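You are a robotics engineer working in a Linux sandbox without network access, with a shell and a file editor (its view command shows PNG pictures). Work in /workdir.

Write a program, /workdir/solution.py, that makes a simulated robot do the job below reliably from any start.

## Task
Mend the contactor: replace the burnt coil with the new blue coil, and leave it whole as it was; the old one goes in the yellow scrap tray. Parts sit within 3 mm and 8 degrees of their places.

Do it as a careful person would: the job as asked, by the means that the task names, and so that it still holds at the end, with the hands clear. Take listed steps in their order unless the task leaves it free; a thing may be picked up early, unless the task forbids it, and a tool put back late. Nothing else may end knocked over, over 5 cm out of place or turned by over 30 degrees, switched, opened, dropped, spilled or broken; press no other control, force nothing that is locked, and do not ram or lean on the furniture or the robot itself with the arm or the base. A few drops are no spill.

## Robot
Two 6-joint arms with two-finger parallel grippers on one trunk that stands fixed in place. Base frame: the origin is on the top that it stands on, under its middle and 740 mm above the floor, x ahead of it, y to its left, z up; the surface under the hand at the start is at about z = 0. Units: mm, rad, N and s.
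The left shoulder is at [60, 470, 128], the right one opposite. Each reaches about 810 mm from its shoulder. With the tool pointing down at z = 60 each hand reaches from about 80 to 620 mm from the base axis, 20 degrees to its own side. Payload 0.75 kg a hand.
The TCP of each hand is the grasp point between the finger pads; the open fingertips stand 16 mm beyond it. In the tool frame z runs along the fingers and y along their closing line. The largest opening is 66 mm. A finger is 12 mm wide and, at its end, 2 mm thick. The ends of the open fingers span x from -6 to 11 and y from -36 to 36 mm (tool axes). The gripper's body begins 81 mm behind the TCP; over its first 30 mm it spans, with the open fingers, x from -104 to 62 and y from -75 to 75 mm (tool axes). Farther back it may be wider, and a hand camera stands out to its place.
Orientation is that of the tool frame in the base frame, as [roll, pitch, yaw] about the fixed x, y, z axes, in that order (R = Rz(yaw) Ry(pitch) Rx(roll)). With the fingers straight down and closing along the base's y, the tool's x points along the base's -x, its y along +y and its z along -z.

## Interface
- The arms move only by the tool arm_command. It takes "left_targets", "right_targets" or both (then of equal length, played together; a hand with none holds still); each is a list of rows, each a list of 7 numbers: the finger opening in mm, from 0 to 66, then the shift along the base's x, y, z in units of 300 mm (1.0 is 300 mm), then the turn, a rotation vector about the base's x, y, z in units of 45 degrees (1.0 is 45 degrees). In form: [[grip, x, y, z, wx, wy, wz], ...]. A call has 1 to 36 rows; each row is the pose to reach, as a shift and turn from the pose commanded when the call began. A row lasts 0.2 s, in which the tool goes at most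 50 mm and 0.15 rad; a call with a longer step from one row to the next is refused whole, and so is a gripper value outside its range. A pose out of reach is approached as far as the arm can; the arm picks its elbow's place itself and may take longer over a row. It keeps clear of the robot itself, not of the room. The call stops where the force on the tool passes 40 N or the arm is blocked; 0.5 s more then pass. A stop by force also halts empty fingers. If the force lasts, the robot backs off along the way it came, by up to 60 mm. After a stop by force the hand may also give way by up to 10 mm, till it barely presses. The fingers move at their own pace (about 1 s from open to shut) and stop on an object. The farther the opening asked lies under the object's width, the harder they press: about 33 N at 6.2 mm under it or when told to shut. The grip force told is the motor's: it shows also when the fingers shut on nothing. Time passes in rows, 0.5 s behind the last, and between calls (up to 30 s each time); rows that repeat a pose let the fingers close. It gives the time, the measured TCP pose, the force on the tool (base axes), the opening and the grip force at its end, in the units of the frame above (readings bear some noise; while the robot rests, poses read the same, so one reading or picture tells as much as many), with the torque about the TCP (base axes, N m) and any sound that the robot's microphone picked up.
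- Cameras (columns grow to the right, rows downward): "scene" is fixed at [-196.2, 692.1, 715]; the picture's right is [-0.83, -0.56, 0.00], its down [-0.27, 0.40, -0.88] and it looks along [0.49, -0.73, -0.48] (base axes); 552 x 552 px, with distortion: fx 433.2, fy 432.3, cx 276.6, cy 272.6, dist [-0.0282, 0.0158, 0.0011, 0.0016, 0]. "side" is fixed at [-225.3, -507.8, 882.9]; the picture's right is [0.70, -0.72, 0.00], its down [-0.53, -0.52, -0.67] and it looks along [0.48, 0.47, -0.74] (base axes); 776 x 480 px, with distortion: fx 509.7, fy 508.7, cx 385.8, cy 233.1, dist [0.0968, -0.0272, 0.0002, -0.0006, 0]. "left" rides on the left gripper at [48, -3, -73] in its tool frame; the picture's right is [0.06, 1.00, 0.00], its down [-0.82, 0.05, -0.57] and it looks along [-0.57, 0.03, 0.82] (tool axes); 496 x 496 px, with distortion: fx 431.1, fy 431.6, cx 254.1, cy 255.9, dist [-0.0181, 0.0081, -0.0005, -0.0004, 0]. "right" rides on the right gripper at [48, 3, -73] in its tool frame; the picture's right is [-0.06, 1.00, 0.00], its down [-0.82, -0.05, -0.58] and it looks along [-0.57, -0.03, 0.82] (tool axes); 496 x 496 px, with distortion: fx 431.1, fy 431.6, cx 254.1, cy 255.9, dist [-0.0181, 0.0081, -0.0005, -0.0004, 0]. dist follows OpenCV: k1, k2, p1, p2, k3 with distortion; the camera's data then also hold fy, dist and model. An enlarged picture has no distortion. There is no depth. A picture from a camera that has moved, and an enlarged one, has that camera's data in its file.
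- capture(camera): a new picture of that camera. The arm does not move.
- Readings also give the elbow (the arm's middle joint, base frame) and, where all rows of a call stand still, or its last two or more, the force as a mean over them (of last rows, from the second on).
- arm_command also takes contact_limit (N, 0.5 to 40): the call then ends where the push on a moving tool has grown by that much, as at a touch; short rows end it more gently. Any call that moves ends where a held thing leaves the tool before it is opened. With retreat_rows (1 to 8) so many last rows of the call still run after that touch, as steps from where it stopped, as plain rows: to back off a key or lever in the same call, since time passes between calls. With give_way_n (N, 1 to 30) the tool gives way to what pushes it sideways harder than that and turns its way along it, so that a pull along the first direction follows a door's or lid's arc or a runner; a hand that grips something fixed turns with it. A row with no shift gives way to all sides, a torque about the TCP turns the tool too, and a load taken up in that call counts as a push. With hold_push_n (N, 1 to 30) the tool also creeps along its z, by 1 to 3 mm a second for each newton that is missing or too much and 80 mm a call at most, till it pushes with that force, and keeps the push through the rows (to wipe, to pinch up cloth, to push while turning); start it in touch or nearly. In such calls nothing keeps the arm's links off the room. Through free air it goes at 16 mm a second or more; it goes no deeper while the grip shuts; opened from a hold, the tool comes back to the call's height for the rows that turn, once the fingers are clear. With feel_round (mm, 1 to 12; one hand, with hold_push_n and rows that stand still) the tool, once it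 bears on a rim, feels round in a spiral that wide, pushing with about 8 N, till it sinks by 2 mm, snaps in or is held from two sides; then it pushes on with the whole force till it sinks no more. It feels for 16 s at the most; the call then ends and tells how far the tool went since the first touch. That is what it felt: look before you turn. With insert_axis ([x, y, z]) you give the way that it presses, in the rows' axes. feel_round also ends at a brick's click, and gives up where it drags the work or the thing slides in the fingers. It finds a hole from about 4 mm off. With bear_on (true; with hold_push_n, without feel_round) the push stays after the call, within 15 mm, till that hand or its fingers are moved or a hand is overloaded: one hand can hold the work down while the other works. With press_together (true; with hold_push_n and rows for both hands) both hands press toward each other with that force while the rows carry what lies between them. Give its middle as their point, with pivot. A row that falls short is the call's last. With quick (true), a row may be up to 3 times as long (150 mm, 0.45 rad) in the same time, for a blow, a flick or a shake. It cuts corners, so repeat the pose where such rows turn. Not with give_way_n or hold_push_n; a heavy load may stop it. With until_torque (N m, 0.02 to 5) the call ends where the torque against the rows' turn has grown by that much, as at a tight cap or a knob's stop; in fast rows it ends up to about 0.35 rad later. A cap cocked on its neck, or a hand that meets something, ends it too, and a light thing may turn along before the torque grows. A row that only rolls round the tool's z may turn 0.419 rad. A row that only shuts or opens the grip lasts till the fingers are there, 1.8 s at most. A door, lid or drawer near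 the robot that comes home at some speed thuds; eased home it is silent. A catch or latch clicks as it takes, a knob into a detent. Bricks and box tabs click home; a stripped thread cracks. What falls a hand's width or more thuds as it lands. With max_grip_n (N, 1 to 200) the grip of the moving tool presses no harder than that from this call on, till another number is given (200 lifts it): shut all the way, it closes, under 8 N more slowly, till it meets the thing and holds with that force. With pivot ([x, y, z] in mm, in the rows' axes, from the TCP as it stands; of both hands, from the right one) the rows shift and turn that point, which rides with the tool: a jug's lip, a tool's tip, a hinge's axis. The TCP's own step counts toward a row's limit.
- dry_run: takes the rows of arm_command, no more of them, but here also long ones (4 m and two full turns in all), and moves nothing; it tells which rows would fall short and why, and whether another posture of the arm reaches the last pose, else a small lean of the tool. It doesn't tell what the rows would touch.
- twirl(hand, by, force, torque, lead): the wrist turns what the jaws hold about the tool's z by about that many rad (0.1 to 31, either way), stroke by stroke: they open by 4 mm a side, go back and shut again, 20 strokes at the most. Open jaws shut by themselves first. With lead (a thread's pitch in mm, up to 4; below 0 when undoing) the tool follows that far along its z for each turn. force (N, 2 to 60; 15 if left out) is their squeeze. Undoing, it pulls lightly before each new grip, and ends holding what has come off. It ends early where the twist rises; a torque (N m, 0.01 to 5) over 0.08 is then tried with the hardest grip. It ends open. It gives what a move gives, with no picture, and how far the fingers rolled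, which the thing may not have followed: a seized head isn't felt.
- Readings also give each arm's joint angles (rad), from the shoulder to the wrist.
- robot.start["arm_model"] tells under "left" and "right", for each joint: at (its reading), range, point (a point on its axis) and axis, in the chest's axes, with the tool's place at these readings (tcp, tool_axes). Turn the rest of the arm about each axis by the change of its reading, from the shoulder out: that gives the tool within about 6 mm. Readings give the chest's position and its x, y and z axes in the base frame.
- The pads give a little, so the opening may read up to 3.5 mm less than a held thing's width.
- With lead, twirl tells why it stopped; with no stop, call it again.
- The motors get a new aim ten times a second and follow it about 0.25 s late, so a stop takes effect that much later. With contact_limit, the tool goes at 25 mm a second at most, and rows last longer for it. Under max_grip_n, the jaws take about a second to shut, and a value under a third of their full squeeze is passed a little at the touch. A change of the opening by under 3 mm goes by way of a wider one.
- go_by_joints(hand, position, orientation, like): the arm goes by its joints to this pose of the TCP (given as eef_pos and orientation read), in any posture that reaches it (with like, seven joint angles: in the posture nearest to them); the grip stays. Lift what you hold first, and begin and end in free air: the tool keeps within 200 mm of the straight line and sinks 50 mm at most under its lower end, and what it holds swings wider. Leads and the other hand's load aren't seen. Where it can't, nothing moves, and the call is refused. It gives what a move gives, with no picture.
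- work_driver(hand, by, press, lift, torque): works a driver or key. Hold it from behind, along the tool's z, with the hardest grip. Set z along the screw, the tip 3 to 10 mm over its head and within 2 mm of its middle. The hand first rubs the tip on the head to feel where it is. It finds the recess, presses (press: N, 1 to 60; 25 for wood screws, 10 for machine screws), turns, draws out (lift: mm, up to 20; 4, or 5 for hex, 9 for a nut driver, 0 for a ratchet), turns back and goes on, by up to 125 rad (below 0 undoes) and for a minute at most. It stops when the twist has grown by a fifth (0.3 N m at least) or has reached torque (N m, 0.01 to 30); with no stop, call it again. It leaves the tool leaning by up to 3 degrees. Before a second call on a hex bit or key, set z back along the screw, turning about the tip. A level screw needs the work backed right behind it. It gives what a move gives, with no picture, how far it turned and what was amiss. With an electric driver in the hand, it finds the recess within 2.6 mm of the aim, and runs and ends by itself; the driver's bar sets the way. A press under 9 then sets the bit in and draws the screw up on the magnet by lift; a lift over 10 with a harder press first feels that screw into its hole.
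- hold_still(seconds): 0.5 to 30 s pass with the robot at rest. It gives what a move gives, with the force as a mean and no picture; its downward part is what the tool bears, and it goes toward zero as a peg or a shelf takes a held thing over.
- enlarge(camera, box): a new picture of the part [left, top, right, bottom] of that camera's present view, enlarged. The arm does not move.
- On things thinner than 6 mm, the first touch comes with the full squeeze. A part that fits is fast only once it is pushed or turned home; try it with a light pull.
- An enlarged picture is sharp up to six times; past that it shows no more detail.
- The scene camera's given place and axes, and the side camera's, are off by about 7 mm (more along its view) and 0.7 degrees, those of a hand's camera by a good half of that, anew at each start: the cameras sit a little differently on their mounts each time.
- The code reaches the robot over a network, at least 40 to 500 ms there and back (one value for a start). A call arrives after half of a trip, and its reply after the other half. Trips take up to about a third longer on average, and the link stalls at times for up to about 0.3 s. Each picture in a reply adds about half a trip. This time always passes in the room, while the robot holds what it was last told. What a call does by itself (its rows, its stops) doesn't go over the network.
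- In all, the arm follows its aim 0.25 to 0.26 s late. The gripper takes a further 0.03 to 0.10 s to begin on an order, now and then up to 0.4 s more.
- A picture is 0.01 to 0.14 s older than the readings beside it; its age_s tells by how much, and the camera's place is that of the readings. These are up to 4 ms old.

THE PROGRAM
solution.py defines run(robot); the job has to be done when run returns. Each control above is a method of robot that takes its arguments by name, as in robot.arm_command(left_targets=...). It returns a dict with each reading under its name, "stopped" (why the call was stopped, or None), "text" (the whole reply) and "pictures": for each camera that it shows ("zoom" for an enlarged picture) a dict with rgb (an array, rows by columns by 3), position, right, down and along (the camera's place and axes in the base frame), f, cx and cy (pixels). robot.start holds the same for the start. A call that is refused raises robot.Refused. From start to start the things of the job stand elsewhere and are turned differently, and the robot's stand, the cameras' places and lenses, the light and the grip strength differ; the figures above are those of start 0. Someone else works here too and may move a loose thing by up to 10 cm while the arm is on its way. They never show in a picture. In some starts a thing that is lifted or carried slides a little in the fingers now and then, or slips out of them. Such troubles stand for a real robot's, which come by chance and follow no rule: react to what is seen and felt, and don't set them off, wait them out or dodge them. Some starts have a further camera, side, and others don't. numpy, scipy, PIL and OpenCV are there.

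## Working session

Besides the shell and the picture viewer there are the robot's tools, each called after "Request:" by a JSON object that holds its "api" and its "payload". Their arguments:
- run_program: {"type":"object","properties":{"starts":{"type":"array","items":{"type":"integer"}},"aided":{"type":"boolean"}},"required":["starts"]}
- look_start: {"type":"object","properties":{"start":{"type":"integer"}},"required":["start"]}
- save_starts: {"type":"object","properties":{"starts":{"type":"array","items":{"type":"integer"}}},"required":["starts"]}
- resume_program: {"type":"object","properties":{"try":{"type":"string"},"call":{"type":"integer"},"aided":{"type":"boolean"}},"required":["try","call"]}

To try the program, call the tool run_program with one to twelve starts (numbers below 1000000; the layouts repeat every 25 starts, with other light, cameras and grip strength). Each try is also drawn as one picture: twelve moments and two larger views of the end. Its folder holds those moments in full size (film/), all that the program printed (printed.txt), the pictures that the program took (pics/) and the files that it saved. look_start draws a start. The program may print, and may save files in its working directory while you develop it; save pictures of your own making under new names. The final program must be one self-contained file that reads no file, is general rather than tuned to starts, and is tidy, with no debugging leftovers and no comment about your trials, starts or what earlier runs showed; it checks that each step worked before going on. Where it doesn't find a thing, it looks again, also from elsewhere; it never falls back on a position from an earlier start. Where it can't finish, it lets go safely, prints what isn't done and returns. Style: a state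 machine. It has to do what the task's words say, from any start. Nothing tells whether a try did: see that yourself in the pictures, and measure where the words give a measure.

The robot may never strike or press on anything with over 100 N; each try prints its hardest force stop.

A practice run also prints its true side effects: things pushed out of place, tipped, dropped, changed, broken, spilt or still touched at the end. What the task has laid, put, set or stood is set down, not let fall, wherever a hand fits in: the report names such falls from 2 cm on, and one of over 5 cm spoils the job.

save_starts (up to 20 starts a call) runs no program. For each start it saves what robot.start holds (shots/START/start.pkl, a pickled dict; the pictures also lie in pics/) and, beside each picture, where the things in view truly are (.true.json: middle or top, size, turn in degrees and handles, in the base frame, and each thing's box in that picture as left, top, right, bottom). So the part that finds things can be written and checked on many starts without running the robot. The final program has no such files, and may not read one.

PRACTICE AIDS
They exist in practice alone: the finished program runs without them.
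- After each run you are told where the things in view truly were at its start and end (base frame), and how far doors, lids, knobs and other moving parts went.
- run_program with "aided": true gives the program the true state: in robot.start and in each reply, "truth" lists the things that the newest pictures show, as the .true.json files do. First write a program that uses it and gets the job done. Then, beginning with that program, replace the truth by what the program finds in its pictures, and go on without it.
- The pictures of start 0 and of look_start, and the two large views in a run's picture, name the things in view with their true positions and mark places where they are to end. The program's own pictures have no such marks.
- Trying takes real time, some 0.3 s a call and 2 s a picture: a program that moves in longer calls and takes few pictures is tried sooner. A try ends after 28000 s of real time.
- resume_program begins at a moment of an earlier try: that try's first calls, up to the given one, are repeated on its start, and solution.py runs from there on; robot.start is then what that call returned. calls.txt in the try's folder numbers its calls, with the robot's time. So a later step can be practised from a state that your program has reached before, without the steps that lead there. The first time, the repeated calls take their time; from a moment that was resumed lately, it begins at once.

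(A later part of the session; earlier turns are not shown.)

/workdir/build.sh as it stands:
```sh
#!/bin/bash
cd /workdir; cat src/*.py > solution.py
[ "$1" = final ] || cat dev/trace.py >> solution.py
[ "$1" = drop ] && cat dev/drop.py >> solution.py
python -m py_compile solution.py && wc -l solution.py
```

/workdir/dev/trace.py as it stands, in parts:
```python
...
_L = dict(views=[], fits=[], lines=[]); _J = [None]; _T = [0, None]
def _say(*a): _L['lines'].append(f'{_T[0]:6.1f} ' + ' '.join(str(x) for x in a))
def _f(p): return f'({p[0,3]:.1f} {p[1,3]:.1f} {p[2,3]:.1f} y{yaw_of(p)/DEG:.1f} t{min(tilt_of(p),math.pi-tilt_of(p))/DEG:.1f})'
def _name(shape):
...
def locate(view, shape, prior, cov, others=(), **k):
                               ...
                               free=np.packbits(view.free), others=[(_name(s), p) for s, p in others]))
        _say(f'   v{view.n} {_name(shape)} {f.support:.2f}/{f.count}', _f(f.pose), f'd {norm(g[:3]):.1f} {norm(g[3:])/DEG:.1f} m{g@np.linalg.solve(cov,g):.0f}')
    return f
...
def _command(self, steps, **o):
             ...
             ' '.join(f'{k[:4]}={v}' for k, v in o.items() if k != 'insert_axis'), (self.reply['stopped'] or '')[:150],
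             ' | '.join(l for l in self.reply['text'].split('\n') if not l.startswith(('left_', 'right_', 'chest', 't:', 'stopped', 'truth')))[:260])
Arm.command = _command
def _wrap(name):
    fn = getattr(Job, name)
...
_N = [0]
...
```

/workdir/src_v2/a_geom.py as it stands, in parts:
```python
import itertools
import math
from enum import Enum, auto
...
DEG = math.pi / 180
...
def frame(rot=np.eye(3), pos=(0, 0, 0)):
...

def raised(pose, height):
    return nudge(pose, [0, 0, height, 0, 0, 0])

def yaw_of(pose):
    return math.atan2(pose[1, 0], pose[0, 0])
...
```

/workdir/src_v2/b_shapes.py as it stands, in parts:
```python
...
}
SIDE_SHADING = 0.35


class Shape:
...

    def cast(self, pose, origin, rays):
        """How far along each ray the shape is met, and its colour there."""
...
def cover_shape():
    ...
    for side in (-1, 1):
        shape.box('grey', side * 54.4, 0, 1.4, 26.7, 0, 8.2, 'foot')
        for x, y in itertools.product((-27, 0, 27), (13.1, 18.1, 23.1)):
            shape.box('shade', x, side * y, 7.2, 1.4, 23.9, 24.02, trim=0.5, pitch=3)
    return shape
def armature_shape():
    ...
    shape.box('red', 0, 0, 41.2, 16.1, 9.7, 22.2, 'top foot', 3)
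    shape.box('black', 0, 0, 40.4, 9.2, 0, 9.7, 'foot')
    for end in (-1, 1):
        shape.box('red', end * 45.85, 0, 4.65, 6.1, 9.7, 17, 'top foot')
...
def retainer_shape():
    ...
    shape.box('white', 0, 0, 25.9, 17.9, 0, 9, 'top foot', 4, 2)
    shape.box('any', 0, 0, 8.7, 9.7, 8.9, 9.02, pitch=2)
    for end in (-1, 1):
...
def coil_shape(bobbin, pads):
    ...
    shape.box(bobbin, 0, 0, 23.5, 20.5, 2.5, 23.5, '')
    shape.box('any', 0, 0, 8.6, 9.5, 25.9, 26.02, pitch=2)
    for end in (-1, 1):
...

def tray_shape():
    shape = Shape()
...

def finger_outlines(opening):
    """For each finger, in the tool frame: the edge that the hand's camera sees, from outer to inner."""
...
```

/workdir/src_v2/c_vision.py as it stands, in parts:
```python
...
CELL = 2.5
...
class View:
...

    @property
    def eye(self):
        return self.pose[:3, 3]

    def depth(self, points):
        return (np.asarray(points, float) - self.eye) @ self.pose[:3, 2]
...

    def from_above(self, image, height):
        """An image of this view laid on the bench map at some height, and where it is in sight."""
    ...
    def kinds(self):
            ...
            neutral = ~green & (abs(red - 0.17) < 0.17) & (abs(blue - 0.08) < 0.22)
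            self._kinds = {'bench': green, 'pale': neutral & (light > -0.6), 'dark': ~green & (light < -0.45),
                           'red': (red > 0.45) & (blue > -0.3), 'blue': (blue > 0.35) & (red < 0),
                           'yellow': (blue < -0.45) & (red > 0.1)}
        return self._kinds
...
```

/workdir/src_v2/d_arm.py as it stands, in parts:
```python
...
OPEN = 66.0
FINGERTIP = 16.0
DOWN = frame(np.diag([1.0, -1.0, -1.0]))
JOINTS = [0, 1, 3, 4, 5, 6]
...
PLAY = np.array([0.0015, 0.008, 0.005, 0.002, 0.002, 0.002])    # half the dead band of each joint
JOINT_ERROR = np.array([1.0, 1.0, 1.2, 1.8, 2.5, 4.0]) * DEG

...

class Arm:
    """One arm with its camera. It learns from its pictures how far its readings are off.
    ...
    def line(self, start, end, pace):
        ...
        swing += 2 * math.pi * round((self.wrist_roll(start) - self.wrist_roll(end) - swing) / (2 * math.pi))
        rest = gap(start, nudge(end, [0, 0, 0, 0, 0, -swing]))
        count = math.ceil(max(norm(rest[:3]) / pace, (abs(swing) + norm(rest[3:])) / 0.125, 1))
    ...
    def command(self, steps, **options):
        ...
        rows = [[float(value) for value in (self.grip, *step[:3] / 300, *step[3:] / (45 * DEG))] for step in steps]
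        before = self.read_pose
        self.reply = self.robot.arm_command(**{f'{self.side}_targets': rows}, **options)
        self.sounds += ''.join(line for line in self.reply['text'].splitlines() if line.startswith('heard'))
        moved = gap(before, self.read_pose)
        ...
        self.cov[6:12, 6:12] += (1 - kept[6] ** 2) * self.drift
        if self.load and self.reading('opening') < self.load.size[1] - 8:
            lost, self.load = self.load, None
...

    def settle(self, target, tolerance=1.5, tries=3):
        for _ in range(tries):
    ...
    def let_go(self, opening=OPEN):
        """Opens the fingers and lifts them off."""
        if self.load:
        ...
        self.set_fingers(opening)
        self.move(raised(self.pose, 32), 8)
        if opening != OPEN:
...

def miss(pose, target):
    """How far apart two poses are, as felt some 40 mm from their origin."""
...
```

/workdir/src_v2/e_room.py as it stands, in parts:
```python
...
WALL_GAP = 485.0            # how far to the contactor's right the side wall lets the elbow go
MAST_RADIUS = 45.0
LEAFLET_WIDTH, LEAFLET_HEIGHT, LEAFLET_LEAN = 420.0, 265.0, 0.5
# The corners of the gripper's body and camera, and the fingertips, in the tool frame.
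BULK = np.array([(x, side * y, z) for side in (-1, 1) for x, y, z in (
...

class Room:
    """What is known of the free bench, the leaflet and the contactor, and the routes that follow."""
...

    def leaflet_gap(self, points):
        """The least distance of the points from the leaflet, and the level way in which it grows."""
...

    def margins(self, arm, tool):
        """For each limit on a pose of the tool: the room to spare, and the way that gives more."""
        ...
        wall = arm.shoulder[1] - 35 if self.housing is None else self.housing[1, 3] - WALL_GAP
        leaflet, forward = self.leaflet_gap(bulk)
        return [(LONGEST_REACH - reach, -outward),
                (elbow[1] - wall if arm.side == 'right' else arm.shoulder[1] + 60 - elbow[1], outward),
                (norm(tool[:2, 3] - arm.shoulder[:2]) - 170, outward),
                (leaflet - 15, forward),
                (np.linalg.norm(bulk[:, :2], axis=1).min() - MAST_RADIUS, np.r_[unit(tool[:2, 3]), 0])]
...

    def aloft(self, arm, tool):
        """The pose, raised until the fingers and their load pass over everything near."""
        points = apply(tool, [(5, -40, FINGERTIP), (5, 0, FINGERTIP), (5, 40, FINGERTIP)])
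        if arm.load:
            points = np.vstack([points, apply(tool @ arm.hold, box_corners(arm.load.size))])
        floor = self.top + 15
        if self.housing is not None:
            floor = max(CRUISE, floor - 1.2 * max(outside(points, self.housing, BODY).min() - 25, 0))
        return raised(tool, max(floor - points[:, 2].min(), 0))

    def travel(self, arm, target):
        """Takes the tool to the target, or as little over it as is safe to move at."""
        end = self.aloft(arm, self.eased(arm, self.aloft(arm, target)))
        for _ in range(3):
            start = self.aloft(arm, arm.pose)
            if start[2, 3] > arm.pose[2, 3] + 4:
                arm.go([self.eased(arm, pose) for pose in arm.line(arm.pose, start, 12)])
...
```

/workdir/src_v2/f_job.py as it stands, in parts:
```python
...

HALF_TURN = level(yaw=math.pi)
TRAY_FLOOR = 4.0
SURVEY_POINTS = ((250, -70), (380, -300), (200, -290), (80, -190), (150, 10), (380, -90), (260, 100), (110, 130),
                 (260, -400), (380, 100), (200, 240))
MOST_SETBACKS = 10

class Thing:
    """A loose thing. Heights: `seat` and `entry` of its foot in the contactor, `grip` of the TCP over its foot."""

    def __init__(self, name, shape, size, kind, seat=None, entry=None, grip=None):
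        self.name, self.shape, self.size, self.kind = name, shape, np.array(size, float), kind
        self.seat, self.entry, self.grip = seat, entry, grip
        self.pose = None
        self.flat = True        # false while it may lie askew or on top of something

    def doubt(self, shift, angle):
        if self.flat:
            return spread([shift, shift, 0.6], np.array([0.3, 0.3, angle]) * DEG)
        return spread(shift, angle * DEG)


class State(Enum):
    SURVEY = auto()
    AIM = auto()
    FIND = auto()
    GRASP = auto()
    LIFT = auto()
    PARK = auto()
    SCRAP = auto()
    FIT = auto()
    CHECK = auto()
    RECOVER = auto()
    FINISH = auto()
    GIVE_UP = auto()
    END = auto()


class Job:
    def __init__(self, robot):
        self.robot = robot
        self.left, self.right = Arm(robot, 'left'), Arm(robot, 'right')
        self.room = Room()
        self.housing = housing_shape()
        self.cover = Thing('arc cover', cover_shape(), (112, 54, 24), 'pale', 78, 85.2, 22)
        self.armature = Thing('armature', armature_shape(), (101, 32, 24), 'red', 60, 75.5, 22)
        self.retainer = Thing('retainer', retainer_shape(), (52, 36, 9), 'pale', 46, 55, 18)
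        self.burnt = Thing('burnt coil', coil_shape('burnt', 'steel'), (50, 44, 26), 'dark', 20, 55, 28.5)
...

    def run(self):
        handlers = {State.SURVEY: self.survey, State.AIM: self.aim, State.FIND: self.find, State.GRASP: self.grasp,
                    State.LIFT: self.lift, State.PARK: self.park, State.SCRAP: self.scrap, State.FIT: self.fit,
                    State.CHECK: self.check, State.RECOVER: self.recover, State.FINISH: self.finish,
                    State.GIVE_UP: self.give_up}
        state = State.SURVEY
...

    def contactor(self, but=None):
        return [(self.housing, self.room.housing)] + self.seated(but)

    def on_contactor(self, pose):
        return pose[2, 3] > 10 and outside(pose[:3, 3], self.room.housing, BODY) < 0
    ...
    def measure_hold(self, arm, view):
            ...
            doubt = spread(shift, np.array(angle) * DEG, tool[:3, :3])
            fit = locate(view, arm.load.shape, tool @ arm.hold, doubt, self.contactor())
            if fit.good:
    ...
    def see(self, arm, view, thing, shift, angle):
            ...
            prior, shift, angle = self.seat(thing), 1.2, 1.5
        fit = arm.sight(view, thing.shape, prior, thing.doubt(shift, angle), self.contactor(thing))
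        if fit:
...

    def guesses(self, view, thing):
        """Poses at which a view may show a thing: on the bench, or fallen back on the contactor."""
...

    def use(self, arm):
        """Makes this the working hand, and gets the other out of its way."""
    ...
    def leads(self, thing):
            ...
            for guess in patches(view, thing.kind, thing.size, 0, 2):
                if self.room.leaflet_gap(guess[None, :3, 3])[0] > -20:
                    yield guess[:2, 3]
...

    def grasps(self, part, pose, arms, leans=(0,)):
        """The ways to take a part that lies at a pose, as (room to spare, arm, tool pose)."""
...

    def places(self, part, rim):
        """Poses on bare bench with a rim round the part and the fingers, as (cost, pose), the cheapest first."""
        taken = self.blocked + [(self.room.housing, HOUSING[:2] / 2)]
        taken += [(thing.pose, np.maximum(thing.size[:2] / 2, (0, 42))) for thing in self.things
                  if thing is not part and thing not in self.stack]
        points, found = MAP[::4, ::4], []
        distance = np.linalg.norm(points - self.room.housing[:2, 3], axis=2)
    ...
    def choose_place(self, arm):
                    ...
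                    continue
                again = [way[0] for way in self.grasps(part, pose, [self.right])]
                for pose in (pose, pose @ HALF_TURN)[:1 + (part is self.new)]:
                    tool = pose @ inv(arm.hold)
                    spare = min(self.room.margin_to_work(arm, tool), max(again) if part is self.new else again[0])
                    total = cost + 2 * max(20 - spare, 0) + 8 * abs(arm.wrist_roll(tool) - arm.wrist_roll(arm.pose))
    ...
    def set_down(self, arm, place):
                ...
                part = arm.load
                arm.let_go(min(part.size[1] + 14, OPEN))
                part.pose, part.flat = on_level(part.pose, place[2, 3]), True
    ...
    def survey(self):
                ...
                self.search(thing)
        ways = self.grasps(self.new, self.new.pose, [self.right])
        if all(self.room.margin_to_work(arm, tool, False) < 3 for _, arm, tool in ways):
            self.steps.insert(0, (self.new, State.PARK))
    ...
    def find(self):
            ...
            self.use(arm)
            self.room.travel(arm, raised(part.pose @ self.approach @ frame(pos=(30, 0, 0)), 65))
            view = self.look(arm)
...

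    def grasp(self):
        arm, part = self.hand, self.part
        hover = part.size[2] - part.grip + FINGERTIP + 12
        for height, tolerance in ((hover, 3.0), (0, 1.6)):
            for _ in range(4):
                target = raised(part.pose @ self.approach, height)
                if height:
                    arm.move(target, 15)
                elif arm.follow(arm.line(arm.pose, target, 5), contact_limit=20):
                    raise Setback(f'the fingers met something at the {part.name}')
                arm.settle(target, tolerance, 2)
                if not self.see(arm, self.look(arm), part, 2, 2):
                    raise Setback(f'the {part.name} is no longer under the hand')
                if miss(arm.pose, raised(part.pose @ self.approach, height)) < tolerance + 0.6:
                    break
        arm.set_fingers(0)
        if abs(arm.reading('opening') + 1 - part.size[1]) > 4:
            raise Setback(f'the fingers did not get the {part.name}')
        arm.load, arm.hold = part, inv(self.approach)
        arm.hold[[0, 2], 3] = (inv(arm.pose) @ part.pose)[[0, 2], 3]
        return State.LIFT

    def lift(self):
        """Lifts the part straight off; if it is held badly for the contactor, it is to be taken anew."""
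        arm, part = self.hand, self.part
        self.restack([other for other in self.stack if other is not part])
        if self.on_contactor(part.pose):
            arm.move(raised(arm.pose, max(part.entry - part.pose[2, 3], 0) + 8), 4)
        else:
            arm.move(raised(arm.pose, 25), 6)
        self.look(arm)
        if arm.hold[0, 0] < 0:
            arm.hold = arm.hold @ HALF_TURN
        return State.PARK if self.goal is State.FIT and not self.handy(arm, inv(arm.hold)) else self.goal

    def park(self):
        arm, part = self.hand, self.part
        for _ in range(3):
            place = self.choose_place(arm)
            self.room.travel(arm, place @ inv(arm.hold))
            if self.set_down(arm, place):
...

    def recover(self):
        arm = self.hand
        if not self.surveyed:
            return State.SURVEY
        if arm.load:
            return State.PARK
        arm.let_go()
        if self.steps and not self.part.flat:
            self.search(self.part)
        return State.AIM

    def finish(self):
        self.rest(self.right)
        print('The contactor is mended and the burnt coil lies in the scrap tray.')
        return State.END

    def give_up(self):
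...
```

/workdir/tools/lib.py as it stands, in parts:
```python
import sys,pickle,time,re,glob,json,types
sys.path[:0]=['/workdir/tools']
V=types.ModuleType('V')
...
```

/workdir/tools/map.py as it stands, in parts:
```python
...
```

View /workdir/view/a.png

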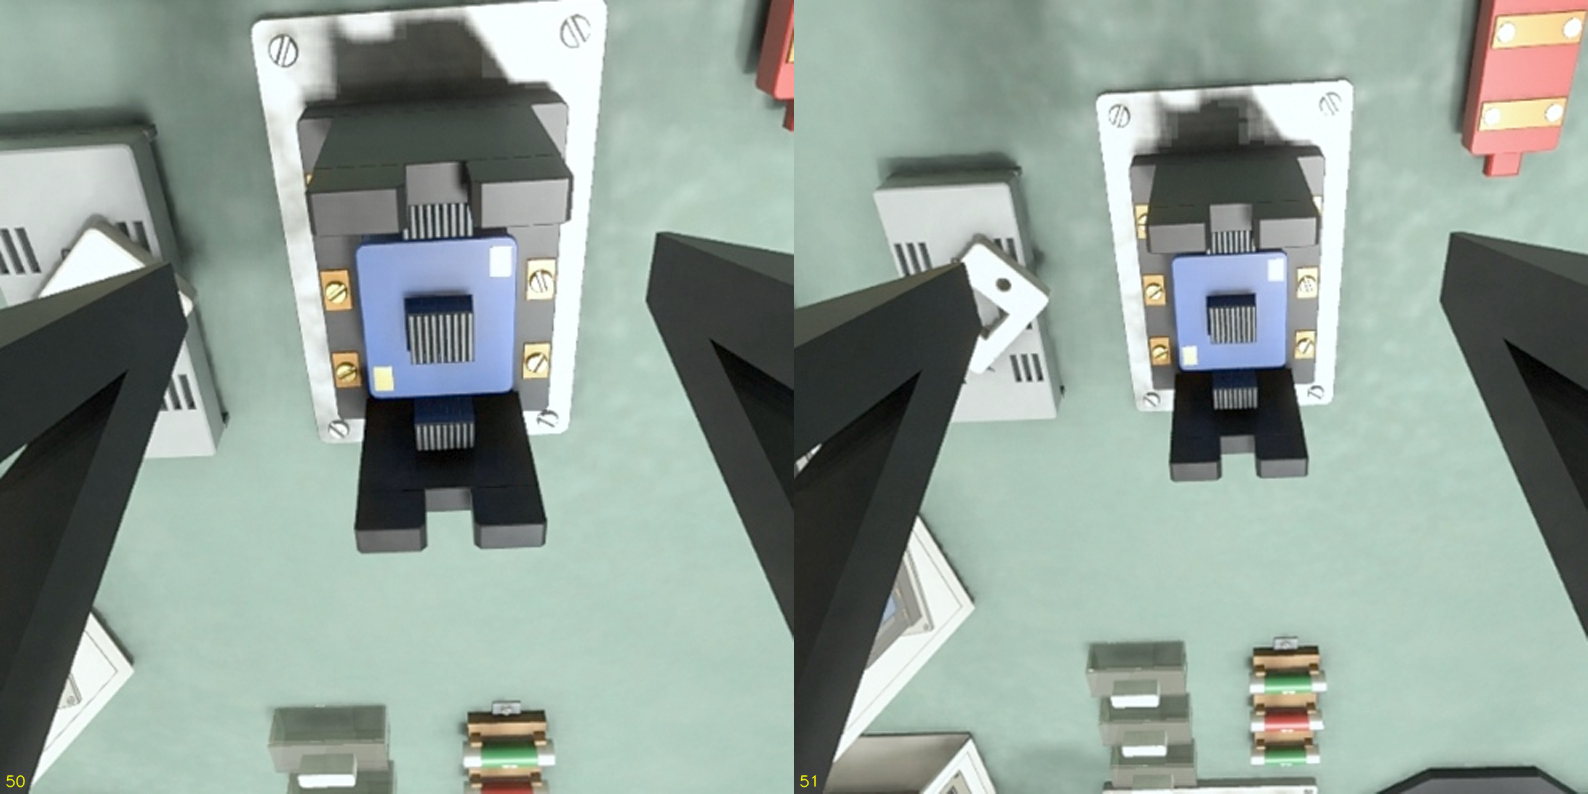

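```bash
cd /workdir/tools; cat > /tmp/e1.py <<'E'
import sys; sys.path.insert(0,'/workdir/tools')
from sub import *
# geometry
sub(A,'''def yaw_of(pose):''','''def backed(tool, length):
    return tool @ frame(pos=(0, 0, -length))


def yaw_of(pose):''')
# shapes
sub(B,'''    def cast(self, pose, origin, rays):''','''    def distance(self, pose, points):
        """How far the nearest of the points is from the shape; below 0 inside it."""
        local = apply(inv(pose), points)[:, None]
        return np.maximum(self.boxes[:, :3] - local, local - self.boxes[:, 3:]).max(2).min()

    def cast(self, pose, origin, rays):''')
sub(B,'''        shape.box('grey', side * 54.4, 0, 1.4, 26.7, 0, 8.2, 'foot')
''','''        shape.box('grey', side * 54.4, 0, 1.4, 26.7, 0, 8.2, 'foot')
''')
sub(B,"shape.box('shade', x, side * y, 7.2, 1.4, 23.9, 24.02, trim=0.5, pitch=3)","shape.box('shade', x, side * y, 7.2, 1.4, 8.18, 24.02, 'top foot', 0.5, 3)")
sub(B,'''    shape.box('black', 0, 0, 40.4, 9.2, 0, 9.7, 'foot')
''','''    shape.box('black', 0, 0, 40.4, 9.2, 0.2, 9.7, '')
    shape.box('core', 0, 0, 40.4, 9.2, 0, 0.2, 'foot')
''')
sub(B,"shape.box('any', 0, 0, 8.7, 9.7, 8.9, 9.02, pitch=2)","shape.box('any', 0, 0, 8.7, 9.7, -0.02, 9.02, 'top foot', pitch=2)")
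sub(B,"shape.box('any', 0, 0, 8.6, 9.5, 25.9, 26.02, pitch=2)","shape.box('any', 0, 0, 8.6, 9.5, -0.02, 26.02, 'top foot', pitch=2)")
sub(B,'''def finger_outlines(opening):''','''def gripper_shape(opening):
    """The room that fingers, body and camera take up, in the tool frame."""
    shape = Shape()
    for side, back in itertools.product((-1, 1), range(0, 96, 6)):
        thick, end = 2 + 0.45 * (back + 3), FINGERTIP - back
        shape.box('black', 4 - 0.09 * back, side * (opening + thick) / 2, 5.5 + 0.275 * back, thick / 2,
                  end - 6, end, trim=0, pitch=max(2, back / 4))
    for x, half_x, half_y, end in ((0, 30, 75, -81), (-21, 83, 25, -81), (52, 15, 20, -55)):
        shape.box('black', x, 0, half_x, half_y, -130, end, trim=0, pitch=10)
    return shape


def finger_outlines(opening):''')
sub(B,"SIDE_SHADING = 0.35\n","SIDE_SHADING = 0.35\nFINGERTIP = 16.0\n")
sub(D,"FINGERTIP = 16.0\n","")
# vision
sub(C,'''    def from_above(self''','''    def share(self, kind, pose, size):
        """The share of this kind among the pixels that a box covers."""
        expected = self.free * self.covered(pose, size) > 0
        return (expected & self.kinds()[kind]).sum() / max(expected.sum(), 1)

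    def from_above(self''')
sub(C,"""            self._kinds = {'bench': green, 'pale': neutral & (light > -0.6), 'dark': ~green & (light < -0.45),
""","""            self._kinds = {'bench': green, 'pale': neutral & (light > -0.6),
                           'dark': ~green & (light < -0.45) & (blue < 0.35),
""")
open(C,'a').write('''def spots(view, kind, size, floors, near, most=12):
    """Points round which the view shows much of this kind; `floors` lists (height, mask of the map)."""
    scores, found = [], []
    for height, mask in floors:
        laid, seen = view.from_above(view.kinds()[kind], height + size[2] / 2)
        share = cv2.GaussianBlur(laid * seen, (0, 0), size[1] / 2.5 / CELL) * mask
        scores.append((share > 0.2) * (share + 1 - np.linalg.norm(MAP - near[:2], axis=2) / 200))
    scores = np.array(scores)
    while len(found) < most and scores.max() > 0:
        floor, *cell = np.unravel_index(scores.argmax(), scores.shape)
        found.append(np.r_[MAP[tuple(cell)], floors[floor][0]])
        scores[floor, np.linalg.norm(MAP - found[-1][:2], axis=2) < 30] = 0
    return found


def tumbles(view, shape, size, points, most=12):
    """Rough poses of a shape that may lie any way round over one of the points, the likeliest first."""
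    square = [(0, 0), (180, 0), (90, 0), (0, 90)][:3 + (size[0] < 3 * size[2])]
    askew = [(28, 0), (58, 0), (152, 0), (0, 24), (0, 50), (0, 156)]
    found, chosen = [], []
    for point, attitude in itertools.product(points, square + askew):
        for yaw in range(0, 180 if attitude in square else 360, 18):
            rot = Rotation.from_euler('xyz', (*attitude, yaw), degrees=True).as_matrix()
            middle = view.on_plane(view.project(point + (0, 0, size[2] / 2)), point[2] + abs(rot[2]) @ size / 2)
            poses = [frame(turn([0, 0, more * DEG]) @ rot, middle) @ frame(pos=(0, 0, -size[2] / 2))
                     for more in (0, -6, 6)]
            edges = Edges(view, shape, poses[0], most=120)
            if len(edges.points) > 30:
                found += slide(view, edges, poses, 20 * view.focal[0] / view.depth(middle), 6)
    for _, pose in sorted(found, key=lambda item: -item[0]):
        if len(chosen) < most and all(miss(pose, other) > 12 for other in chosen):
            chosen.append(pose)
    return chosen


''')
# move miss to geometry
s=open(D).read(); i=s.index('def miss('); m=s[i:]; open(D,'w').write(s[:i]); sub(A,'def raised(',m+'def raised(')
E
python /tmp/e1.py; tail -5 ../src/c_vision.py; tail -c 300 ../src/d_arm.py | cat -A | tail -5; grep -n "def miss" -A8 ../src/a_geom.py
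```

```text
        if len(chosen) < most and all(miss(pose, other) > 12 for other in chosen):
            chosen.append(pose)
    return chosen


        rows += [last + (step - last) * (index + 1) / count for index in range(count)]$
        last = step$
    return rows$
$
$
48:def miss(pose, target):
49-    """How far apart two poses are, as felt some 40 mm from their origin."""
50-    step = gap(pose, target)
51-    return max(norm(step[:3]), 40 * norm(step[3:]))
52-
53-
54-def raised(pose, height):
55-    return nudge(pose, [0, 0, height, 0, 0, 0])
56-
```

```bash
cd /workdir/tools; cat > /tmp/e2.py <<'E'
import sys; sys.path.insert(0,'/workdir/tools')
from sub import *
# ---- arm
sub(D,'''class Arm:''','''def points_down(tool):
    return tool[2, 2] < -0.6


class Arm:''')
sub(D,'''        rest = gap(start, nudge(end''','''        swing *= points_down(start) and points_down(end)
        rest = gap(start, nudge(end''')
between(D,"        before = self.read_pose\n","        self.sounds +=",'''        return self.take_in(self.robot.arm_command(**{f'{self.side}_targets': rows}, **options))

    def take_in(self, reply):
        """Notes the reply to a move; gives why that was stopped, or None."""
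        before, self.reply = self.read_pose, reply
''')
sub(D,"self.reading('opening') < self.load.size[1] - 8:","self.reading('opening') < self.load.width(inv(self.hold)) / 2:")
sub(D,'''    def settle(self''','''    def swing(self, target):
        """Goes by the joints to a pose that asks for quite another posture."""
        stopped = self.take_in(self.robot.go_by_joints(
            hand=self.side, position=target[:3, 3].tolist(), like=PLAIN_POSTURE,
            orientation=Rotation.from_matrix(target[:3, :3]).as_euler('xyz').tolist()))
        if stopped:
            raise Setback(f'the {self.side} arm was stopped: {stopped}')

    def settle(self''')
sub(D,"JOINT_ERROR =","PLAIN_POSTURE = [0, 0, 0, 1.5, 0, 0, 0]\nJOINT_ERROR =")
sub(D,'''"""Opens the fingers and lifts them off."""''','''"""Opens the fingers and draws them off."""''')
sub(D,"self.move(raised(self.pose, 32), 8)","self.move(backed(self.pose, 32), 8)")
# ---- room
between(E,"    def leaflet_gap(","    def margins(",'''    def leaflet_gaps(self, points):
        """How far each point is from the leaflet."""
        if self.leaflet is None:
            return np.full(points.shape[:-1], np.inf)
        behind, along, up = np.moveaxis(apply(inv(self.leaflet), points), -1, 0)
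        return np.max([LEAFLET_LEAN * up - behind, self.ends[0] - along, along - self.ends[1], up - LEAFLET_HEIGHT], 0)

''')
sub(E,"        leaflet, forward = self.leaflet_gap(bulk)\n","")
sub(E,"(leaflet - 15, forward),","(self.leaflet_gaps(bulk).min() - 15, np.array([-1, 0, 0])),")
between(E,"    def aloft(","    def travel(",'''    def aloft(self, arm, tool):
        """The pose, raised until the hand and its load pass over everything near."""
        points = apply(tool, np.vstack([BULK, [(5, side * 40, FINGERTIP) for side in (-1, 0, 1)]]))
        if arm.load:
            points = np.vstack([points, apply(tool @ arm.hold, box_corners(arm.load.size))])
        floor = self.top + 15
        if self.housing is not None:
            floor = np.maximum(CRUISE, floor - 1.2 * np.maximum(outside(points, self.housing, BODY) - 25, 0))
        return raised(tool, max((floor - points[:, 2]).max(), 0))

    def station(self, arm):
        """A pose in free air, from which the hand can swing up to meet the other."""
        side = np.sign(arm.shoulder[1])
        return downward(MEETING[0], side * 260, MEETING[2] + 15, -side)

''')
sub(E,'''        end = self.aloft(arm, self.eased(arm, self.aloft(arm, target)))
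''','''        if not points_down(arm.pose):
            arm.move(backed(arm.pose, 70), 20)
            arm.swing(self.station(arm))
        end = self.aloft(arm, self.eased(arm, self.aloft(arm, target)))
''')
sub(E,"MAST_RADIUS = 45.0\n","MAST_RADIUS = 45.0\nMEETING = np.array([200.0, 0.0, 225.0])     # where one hand passes a part to the other\n")
sub(E,'''class Room:''','''def clearance(tool, opening, solids):
    """How near the gripper comes to any of the solids, given as (shape, pose)."""
    points = apply(tool, gripper_shape(opening).points)
    return min(shape.distance(pose, points) for shape, pose in solids)


class Room:''')
sub(A,"import itertools\n","import functools\nimport itertools\n")
sub(B,"def gripper_shape(","@functools.cache\ndef gripper_shape(")
sub(B,"def tray_shape():",'''def bench_shape():
    shape = Shape()
    shape.box('bench', 0, 0, 2000, 2000, -500, -2, '')
    return shape


def tray_shape():''')
# ---- job
between(F,"class Thing:","class State(",'''class Thing:
    """A loose thing. Heights: `seat` and `entry` of its foot in the contactor, `grip` of the TCP over its foot."""

    def __init__(self, name, shape, size, kind, seat=None, entry=None, grip=None):
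        self.name, self.shape, self.size, self.kind = name, shape, np.array(size, float), kind
        self.seat, self.entry, self.grip = seat, entry, grip
        self.to_middle = frame(pos=(0, 0, self.size[2] / 2))
        self.pose = None
        self.flat = True        # false while it may lie any way round, or on top of something

    def doubt(self, shift, angle):
        if self.flat:
            return spread([shift, shift, 0.6], np.array([0.3, 0.3, angle]) * DEG)
        return spread(shift, angle * DEG)

    def width(self, approach):
        return self.size[abs(approach[:3, 1]).argmax()]

    def approach(self, down=-UP, across=(0, -1, 0), lean=0, shift=0, shallower=0):
        """The pose, in this thing's frame, of a tool that comes from a direction and closes along an axis."""
        across = np.array(across, float)
        along = turn(across * lean * DEG) @ unit(down - (down @ across) * across)
        depth = self.size[2] / 2 - self.grip - abs(lean) / 12 - shallower
        return self.to_middle @ frame(np.c_[np.cross(across, along), across, along]) @ frame(pos=(shift - 3, 0, depth))

    def approaches(self, down):
        """All ways to take it from about this direction, as (cost, approach), the plainest first."""
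        ways, steps = [], (0, -12, 12, -24, 24)
        for axis in np.flatnonzero((self.size < OPEN - 8) & (abs(down) < 0.75)):
            for side, lean, shift, shallower in itertools.product((-1, 1), steps, steps, (0, 4)):
                approach = self.approach(down, side * np.eye(3)[axis], lean, shift, shallower)
                if abs(shift) < abs(approach[:3, 0]) @ self.size / 2 - 10:
                    cost = 0.6 * (abs(lean) + abs(shift)) + 2 * shallower + 8 * (axis != 1)
                    ways.append((cost + 60 * (not from_top(approach)), approach))
        return sorted(ways, key=lambda way: way[0])


def from_top(approach):
    """Whether a part that is taken this way can be stood on its foot."""
    return approach[2, 2] < -math.cos(32 * DEG)


''')
sub(F,"HALF_TURN = level(yaw=math.pi)\n","UP = np.array([0.0, 0.0, 1.0])\nHALF_TURN = level(yaw=math.pi)\nOVERTURN = frame(turn([math.pi, 0, 0]))\n")
sub(F,"    LIFT = auto()\n","    LIFT = auto()\n    OFFER = auto()\n    RELEASE = auto()\n")
sub(F,'''                    State.LIFT: self.lift, State.PARK: self.park, State.SCRAP: self.scrap, State.FIT: self.fit,
                    State.CHECK: self.check, State.RECOVER: self.recover, State.FINISH: self.finish,
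                    State.GIVE_UP: self.give_up}''','''                    State.LIFT: self.lift, State.OFFER: self.offer, State.RELEASE: self.release,
                    State.PARK: self.park, State.SCRAP: self.scrap, State.FIT: self.fit, State.CHECK: self.check,
                    State.RECOVER: self.recover, State.FINISH: self.finish, State.GIVE_UP: self.give_up}''')
sub(F,'''    def run(self):''','''    @property
    def other(self):
        return self.left if self.hand is self.right else self.right

    def run(self):''')
sub(F,"        self.housing = housing_shape()\n","        self.housing, self.bench = housing_shape(), (bench_shape(), level())\n")
between(F,"    def contactor(","    def on_contactor(",'''    def loose(self, but=None):
        skipped = self.stack + [but, self.left.load, self.right.load]
        return [thing for thing in self.things if thing not in skipped and thing.pose is not None]

    def scene(self, but=None):
        """The contactor and what lies about, as (shape, pose)."""
        loose = [(thing.shape, thing.pose) for thing in self.loose(but)]
        return [(self.housing, self.room.housing)] + self.seated(but) + loose

''')
sub(F,"tool @ arm.hold, doubt, self.contactor())","tool @ arm.hold, doubt, self.scene())")
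sub(F,"thing.doubt(shift, angle), self.contactor(thing))","thing.doubt(shift, angle), self.scene(thing))")
between(F,"    def guesses(","    def use(",'''    def on_bench(self, points):
        return (self.room.leaflet_gaps(points) > 0) & (outside(points, self.room.housing, BODY) > 4)

    def guesses(self, view, thing):
        """Poses at which a view may show a thing: flat on the bench, or however it fell."""
        if thing.flat:
            turns = (0, math.pi / 2)[:1 + (thing.size[0] < 1.3 * thing.size[1])]
            return [guess @ level(yaw=yaw) for guess in patches(view, thing.kind, thing.size, 0)
                    if self.on_bench(guess[:3, 3]) for yaw in turns]
        floors = [(0, self.on_bench(np.dstack([MAP, 0 * MAP[..., 0]])))]
        floors += [(height, outside(MAP, self.room.housing, BODY) < 0) for height in (self.new.entry, HOUSING[2])]
        floors += [(other.size[2], outside(MAP, other.pose, other.size[:2] / 2) < 0) for other in self.loose(thing)]
        points = spots(view, thing.kind, thing.size, floors, thing.pose[:3, 3])
        fallen_back = [raised(self.room.housing, height) for height in np.arange(thing.seat, thing.entry + 6, 5)]
        return fallen_back + tumbles(view, thing.shape, thing.size, points)

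    def likely(self, view, thing, fit):
        """Whether a fit is well borne out, has the thing's colour, and rests on something."""
        points = apply(fit.pose, thing.shape.points)
        space = min(shape.distance(pose, points) for shape, pose in self.scene(thing) + [self.bench])
        return (fit.support > 0.7 and fit.count > 0.25 * len(points) and (thing.flat or -4 < space < 8)
                and view.share(thing.kind, fit.pose, thing.size) > 0.3)

    def spot(self, arm, view, thing):
        """Finds a thing anywhere in a view; tells whether it did."""
        doubt = thing.doubt(5, 6 if thing.flat else 10)
        fits = [arm.sight(view, thing.shape, guess, doubt, self.scene(thing), learn=False)
                for guess in self.guesses(view, thing)]
        fits = [fit for fit in fits if fit and self.likely(view, thing, fit)]
        if not fits:
            return False
        pose = max(fits, key=lambda fit: fit.count * (fit.support - 0.6)).pose
        if thing in (self.retainer, self.burnt) and pose[2, 2] < 0:     # these may lie either side up
            pose = pose @ thing.to_middle @ OVERTURN @ inv(thing.to_middle)
        if thing.pose is not None and pose[:3, 0] @ thing.pose[:3, 0] < 0:
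            pose = pose @ HALF_TURN
        thing.pose = on_level(pose, 0) if thing.flat else pose
        return True

''')
sub(F,"                if self.room.leaflet_gap(guess[None, :3, 3])[0] > -20:","                if self.room.leaflet_gaps(guess[:3, 3]) > -20:")
between(F,"    def grasps(","    def places(",'''    def ease(self, part, pose, beside_housing=True):
        """The room that the right hand has to take a part from a pose and put it straight in."""
        ways = (pose, pose @ HALF_TURN)[:1 + (part is self.new)]
        return max(self.room.margin_to_work(self.right, way @ part.approach(), beside_housing) for way in ways)

    def handy(self, arm, approach):
        """Whether the part, taken this way, can go straight in. Only a coil may go in either way round."""
        along = abs(approach[0, 0]) if self.part in (self.new, self.burnt) else approach[0, 0]
        return arm is self.right and min(along, -approach[2, 2]) > math.cos(9 * DEG) and norm(approach[:2, 3]) < 8

    def choose_grasp(self, part):
        """The hand and the approach that take a part with most ease."""
        if part in self.stack:
            return self.right, part.approach()
        solids, best, least = self.scene(part) + [self.bench], None, 200
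        for cost, approach in part.approaches(-part.pose[2, :3]):
            if cost > least:
                break
            tool = part.pose @ approach
            cost += 8 * max(3 - clearance(tool, part.width(approach) + NARROW, solids), 0)
            for arm in (self.right, self.left):
                spare = self.room.margin_to_work(arm, tool, False)
                total = (cost + 25 * (not self.handy(arm, approach)) + 1.2 * abs(arm.wrist_roll(tool))
                         + 8 * max(-spare, 0) + 0.15 * max(25 - spare, 0))
                if total < least and spare > -14:
                    best, least = (arm, approach), total
        if best is None:
            raise Setback(f'no hand can reach the {part.name}')
        return best

    def choose_meeting(self, giver):
        """How the other hand is to take the giver's load from its top, and where the load is to be for that."""
        part, held = giver.load, inv(giver.hold)
        solids = [(gripper_shape(part.width(held)), held)]
        approach = min(part.approaches(-UP), key=lambda way: way[0] - 5 * way[1][:3, 0] @ held[:3, 0]
                       + 8 * max(8 - clearance(way[1], OPEN, solids), 0))[1]
        across = np.array([0, -np.sign(giver.shoulder[1]), 0])
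        rot = Rotation.align_vectors([across, -across - UP, UP],
                                     [held[:3, 2], approach[:3, 2], held[:3, 0] + approach[:3, 0]], [20, 1, 0.2])[0]
        steepness = -rot.apply(approach[:3, 2])[2]
        return approach, frame(rot.as_matrix(), MEETING + 100 * steepness * across) @ inv(part.to_middle)

''')
sub(F,"TRAY_FLOOR = 4.0\n","TRAY_FLOOR = 4.0\nNARROW = 12.0               # by so much the fingers open beyond a part where there is little room\n")
sub(F,'''        taken += [(thing.pose, np.maximum(thing.size[:2] / 2, (0, 42))) for thing in self.things
                  if thing is not part and thing not in self.stack]
''','''        taken += [(thing.pose, np.maximum(thing.size[:2] / 2, (0, 42))) for thing in self.loose(part)]
''')
sub(F,"                again = [way[0] for way in self.grasps(part, pose, [self.right])]\n","                again = self.ease(part, pose)\n")
sub(F,"(pose, pose @ HALF_TURN)[:1 + (part is self.new)]:\n                    tool","(pose, pose @ HALF_TURN)[:1 + (part is self.new)]:\n                    tool")
sub(F,"max(again) if part is self.new else again[0])","again)")
sub(F,"arm.let_go(min(part.size[1] + 14, OPEN))","arm.let_go(min(part.width(inv(arm.hold)) + NARROW + 2, OPEN))")
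sub(F,'''        ways = self.grasps(self.new, self.new.pose, [self.right])
        if all(self.room.margin_to_work(arm, tool, False) < 3 for _, arm, tool in ways):''','''        if self.ease(self.new, self.new.pose, False) < 3:''')
sub(F,"self.room.travel(arm, raised(part.pose @ self.approach @ frame(pos=(30, 0, 0)), 65))","self.room.travel(arm, part.pose @ self.approach @ STAND_OFF)")
sub(F,"TRAY_FLOOR = 4.0\n","STAND_OFF = frame(pos=(30, 0, -65))         # from a grasp to where the camera has the part in full view\nTRAY_FLOOR = 4.0\n")
between(F,"    def grasp(self):","    def park(self):",'''    def grasp(self):
        arm, part, approach = self.hand, self.part, self.approach
        hover = FINGERTIP + 12 - apply(inv(approach), box_corners(part.size))[:, 2].min()
        tight = part not in self.stack and clearance(part.pose @ approach, OPEN, self.scene(part)) < 5
        if tight or not part.flat:
            arm.move(backed(part.pose @ approach, max(-(inv(part.pose @ approach) @ arm.pose)[2, 3], hover)), 15)
        if tight:
            arm.set_fingers(min(part.width(approach) + NARROW, OPEN))
        for height, tolerance in ((hover, 3.0), (0, 1.6)):
            for _ in range(4):
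                target = backed(part.pose @ approach, height)
                if height:
                    arm.move(target, 15)
                elif arm.follow(arm.line(arm.pose, target, 5), contact_limit=20):
                    raise Setback(f'the fingers met something at the {part.name}')
                arm.settle(target, tolerance, 2)
                if not self.see(arm, self.look(arm), part, 2, 2):
                    raise Setback(f'the {part.name} is no longer under the hand')
                if miss(arm.pose, backed(part.pose @ approach, height)) < tolerance + 0.6:
                    break
        arm.set_fingers(0)
        if abs(arm.reading('opening') + 1 - part.width(approach)) > 4:
            raise Setback(f'the fingers did not get the {part.name}')
        arm.load, arm.hold = part, inv(approach)
        arm.hold[[0, 2], 3] = (inv(arm.pose) @ part.pose)[[0, 2], 3]
        return State.RELEASE if self.other.load else State.LIFT

    def lift(self):
        arm, part = self.hand, self.part
        self.restack([other for other in self.stack if other is not part])
        if self.on_contactor(part.pose):
            arm.move(raised(arm.pose, max(part.entry - part.pose[2, 3], 0) + 8), 4)
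        else:
            arm.move(raised(arm.pose, 25), 6)
        self.look(arm)
        if part is self.new and arm.hold[0, 0] < 0:
            arm.hold = arm.hold @ HALF_TURN
        if not from_top(arm.hold):
            return State.OFFER
        ready = self.handy(arm, inv(arm.hold)) if self.goal is State.FIT else arm is self.right
        return self.goal if ready else State.PARK

    def offer(self):
        """Holds up a part that had fallen over, and brings the other hand to take it from its top."""
        giver, taker, part = self.hand, self.other, self.part
        self.approach, meeting = self.choose_meeting(giver)
        self.room.travel(giver, self.room.station(giver))
        giver.swing(meeting @ inv(giver.hold))
        self.look(giver)
        part.pose, self.hand = giver.pose @ giver.hold, taker
        ready = part.pose @ self.approach @ STAND_OFF
        self.room.travel(taker, self.room.station(taker))
        taker.swing(nudge(ready, [0, 90 * np.sign(taker.shoulder[1]), 0, 0, 0, 0]))
        taker.move(ready, 20)
        if not self.see(taker, self.look(taker), part, 8, 6):
            raise Setback(f'cannot make out the {part.name} in the {giver.side} hand')
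        return State.GRASP

    def release(self):
        """The hand that offered the part lets go of it."""
        self.other.let_go()
        self.rest(self.other)
        return State.PARK

''')
between(F,"    def recover(self):","    def finish(",'''    def recover(self):
        if not self.surveyed:
            return State.SURVEY
        if self.other.load:
            self.hand.let_go()
            self.hand = self.other
        self.rest(self.other)
        if self.hand.load:
            return State.PARK if from_top(self.hand.hold) else State.OFFER
        self.hand.let_go()
        if self.steps and self.part not in self.stack and (self.setbacks > 1 or not self.part.flat):
            self.part.flat = False
            self.search(self.part)
        return State.AIM

''')
# tracer
T='/workdir/dev/trace.py'
sub(T,"_say(f'   v{view.n} {_name(shape)} {f.support:.2f}/{f.count}', _f(f.pose),","(_QUIET[0] and f.support < 0.62) or _say(f'   v{view.n} {_name(shape)} {f.support:.2f}/{f.count}', _f(f.pose, 1),")
sub(T,"def _f(p): return","_QUIET = [0]\ndef _f(p, part=0): return")
sub(T,"t{min(tilt_of(p),math.pi-tilt_of(p))/DEG:.1f}","t{(tilt_of(p) if part else math.pi-tilt_of(p))/DEG:.1f}")
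sub(T,"if not l.startswith(('left_', 'right_',","if not l.startswith(('left', 'right',")
sub(T,"def _wrap(name):",'''_sw = Arm.swing
def _swing(self, target):
    try: return _sw(self, target)
    finally:
        _T[0] = self.reply['t']
        _say(f' {self.side[0]} #{_N[0]} swing', _f(self.pose), np.array(self.reading('joint angles')), (self.reply['stopped'] or '')[:150])
Arm.swing = _swing
_sp = Job.spot
def _spot(self, arm, view, thing):
    t0 = _tm.process_time(); snap = None
    if not thing.flat:
        a = {k: v for k, v in vars(arm).items() if k not in ('robot', 'load')}; a['reply'] = {k: v for k, v in a['reply'].items() if k != 'pictures'}
        snap = dict(n=view.n, cam=view.pose.copy(), free=np.packbits(view.free), arm=_pk.loads(_pk.dumps(a)), room=dict(vars(self.room), bare=None), thing=thing.name,
                    things={t.name: (t.pose, t.flat) for t in self.things}, stack=[t.name for t in self.stack], truth=dict(_TR))
        _L.setdefault('snaps', []).append(snap)
    _QUIET[0] = 1
    try: found = _sp(self, arm, view, thing)
    finally: _QUIET[0] = 0
    if snap: snap['found'] = thing.pose if found else None
    _say('  SPOT', f'v{view.n}', thing.name, _f(thing.pose @ thing.to_middle, 1) if found else 'no', f'{_tm.process_time() - t0:.0f}s')
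    return found
Job.spot = _spot
_cg = Job.choose_grasp
def _choose(self, part):
    arm, a = _cg(self, part)
    if part not in self.stack:
        tool = part.pose @ a
        _say('  GRIP', arm.side, 'across', a[:3, 1], 'along', a[:3, 2], 'at', a[:3, 3], f'clear {clearance(tool, part.width(a) + NARROW, self.scene(part)):.0f} spare {self.room.margin_to_work(arm, tool, False):.0f}')
    return arm, a
Job.choose_grasp = _choose
def _wrap(name):''')
E
python /tmp/e2.py; cd ..; ./build.sh; grep -n "leaflet_gap(\|self.grasps\|self.contactor(" src/*.py tools/plan.py tools/map.py
```

```text
1760 solution.py
```

```bash
cd /workdir; cat > dev/drop.py <<'E'


# ==== practice only: lets a part fall on the way, to try the recovery
_DROP = dict(rng=None, armed=None, p=0.6, left=4, nasty=0.7)
_cmd2 = Arm.command
def _rows(self, steps, k):
    rows = [[float(v) for v in (self.grip if i < k else 66, *s[:3] / 300, *s[3:] / (45 * DEG))] for i, s in enumerate(steps)]
    self.reply = self.robot.arm_command(**{f'{self.side}_targets': rows})
def _dropping(self, steps, **o):
    d = _DROP; j = _J[0]
    if d['rng'] is None: d['rng'] = np.random.default_rng(int(abs(self.robot.start['right_ft_force'][0] * 977 + self.robot.start['right_eef_pos'][0] * 1310)))
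    rng = d['rng']
    if not (j.left.load or j.right.load): d['armed'] = None
    elif d['armed'] is None:
        d['armed'] = rng.uniform(15, 220) if d['left'] and rng.random() < d['p'] and self.load and self.load.flat else 1e9
    if self.load and not o:
        way = np.cumsum([norm(b[:3] - a[:3]) for a, b in zip([np.zeros(6)] + list(steps), steps)])
        if way[-1] > d['armed']:
            k = int((way > d['armed']).argmax()); d['left'] -= 1; d['armed'] = 1e9
            if rng.random() < d['nasty']:
                _rows(self, list(steps[:k + 1]), 99)
                up = max(0, (150 if outside(self.pose[:3, 3], j.room.housing, BODY) < 70 else 105) - self.pose[2, 3]) + rng.uniform(0, 15)
                axis = self.pose[:3, 0] * rng.choice([-1, 1]) + 0.4 * rng.normal() * self.pose[:3, 1]
                step = np.r_[0, 0, up, unit(axis) * rng.uniform(35, 58) * DEG]
                _rows(self, paced([step * [1, 1, 1, 0, 0, 0], step]), 99)
                _say('DROP nasty', self.load.name, _f(self.pose @ self.hold, 1))
                _rows(self, [np.zeros(6)] * 3, 0)
                _rows(self, paced([step * [0, 0, 0, -1, -1, -1]]), 0)
            else:
                _rows(self, (list(steps) + [steps[-1]] * 2)[:k + 3], k)
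                _say('DROP', self.load.name, _f(self.pose @ self.hold, 1))
            self.slack[:] = 0
            lost, self.load = self.load, None; self.grip = 66
            lost.pose, lost.flat = self.pose @ self.hold, False
            raise Setback(f'the {lost.name} slipped out of the fingers')
        d['armed'] -= way[-1]
    return _cmd2(self, steps, **o)
Arm.command = _dropping
MOST_SETBACKS = 4
E
./build.sh drop
cat > tools/rec.py <<'E'
import sys,glob,re
# the story of each recovery
for d in sorted(sum((glob.glob(f'/workdir/runs/{a}*') for a in sys.argv[1:]),[])):
    L=open(d+'/trace.txt').read().split('\n'); print('##',d.split('/')[-1],L[-1].strip()); on=None
    for l in L:
        if 'slipped' in l: on=re.search(r'the (.*) slipped',l)[1].split()[-1] if 'coil' not in l else ('blue' if 'new' in l else 'burnt'); shown=0
        if 'DROP' in l or '!!' in l and 'slipped' not in l or 'Traceback' in l: print(l[:150])
        elif on:
            if 'TRUE' in l and on in l and shown<2: print(l[:150]); shown+=1
            if any(k in l for k in ('SPOT','GRIP','OFFER','RELEASE','stopped')): print(l[:170])
            if '== CHECK' in l: on=None
E
```

```text
1799 solution.py
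```

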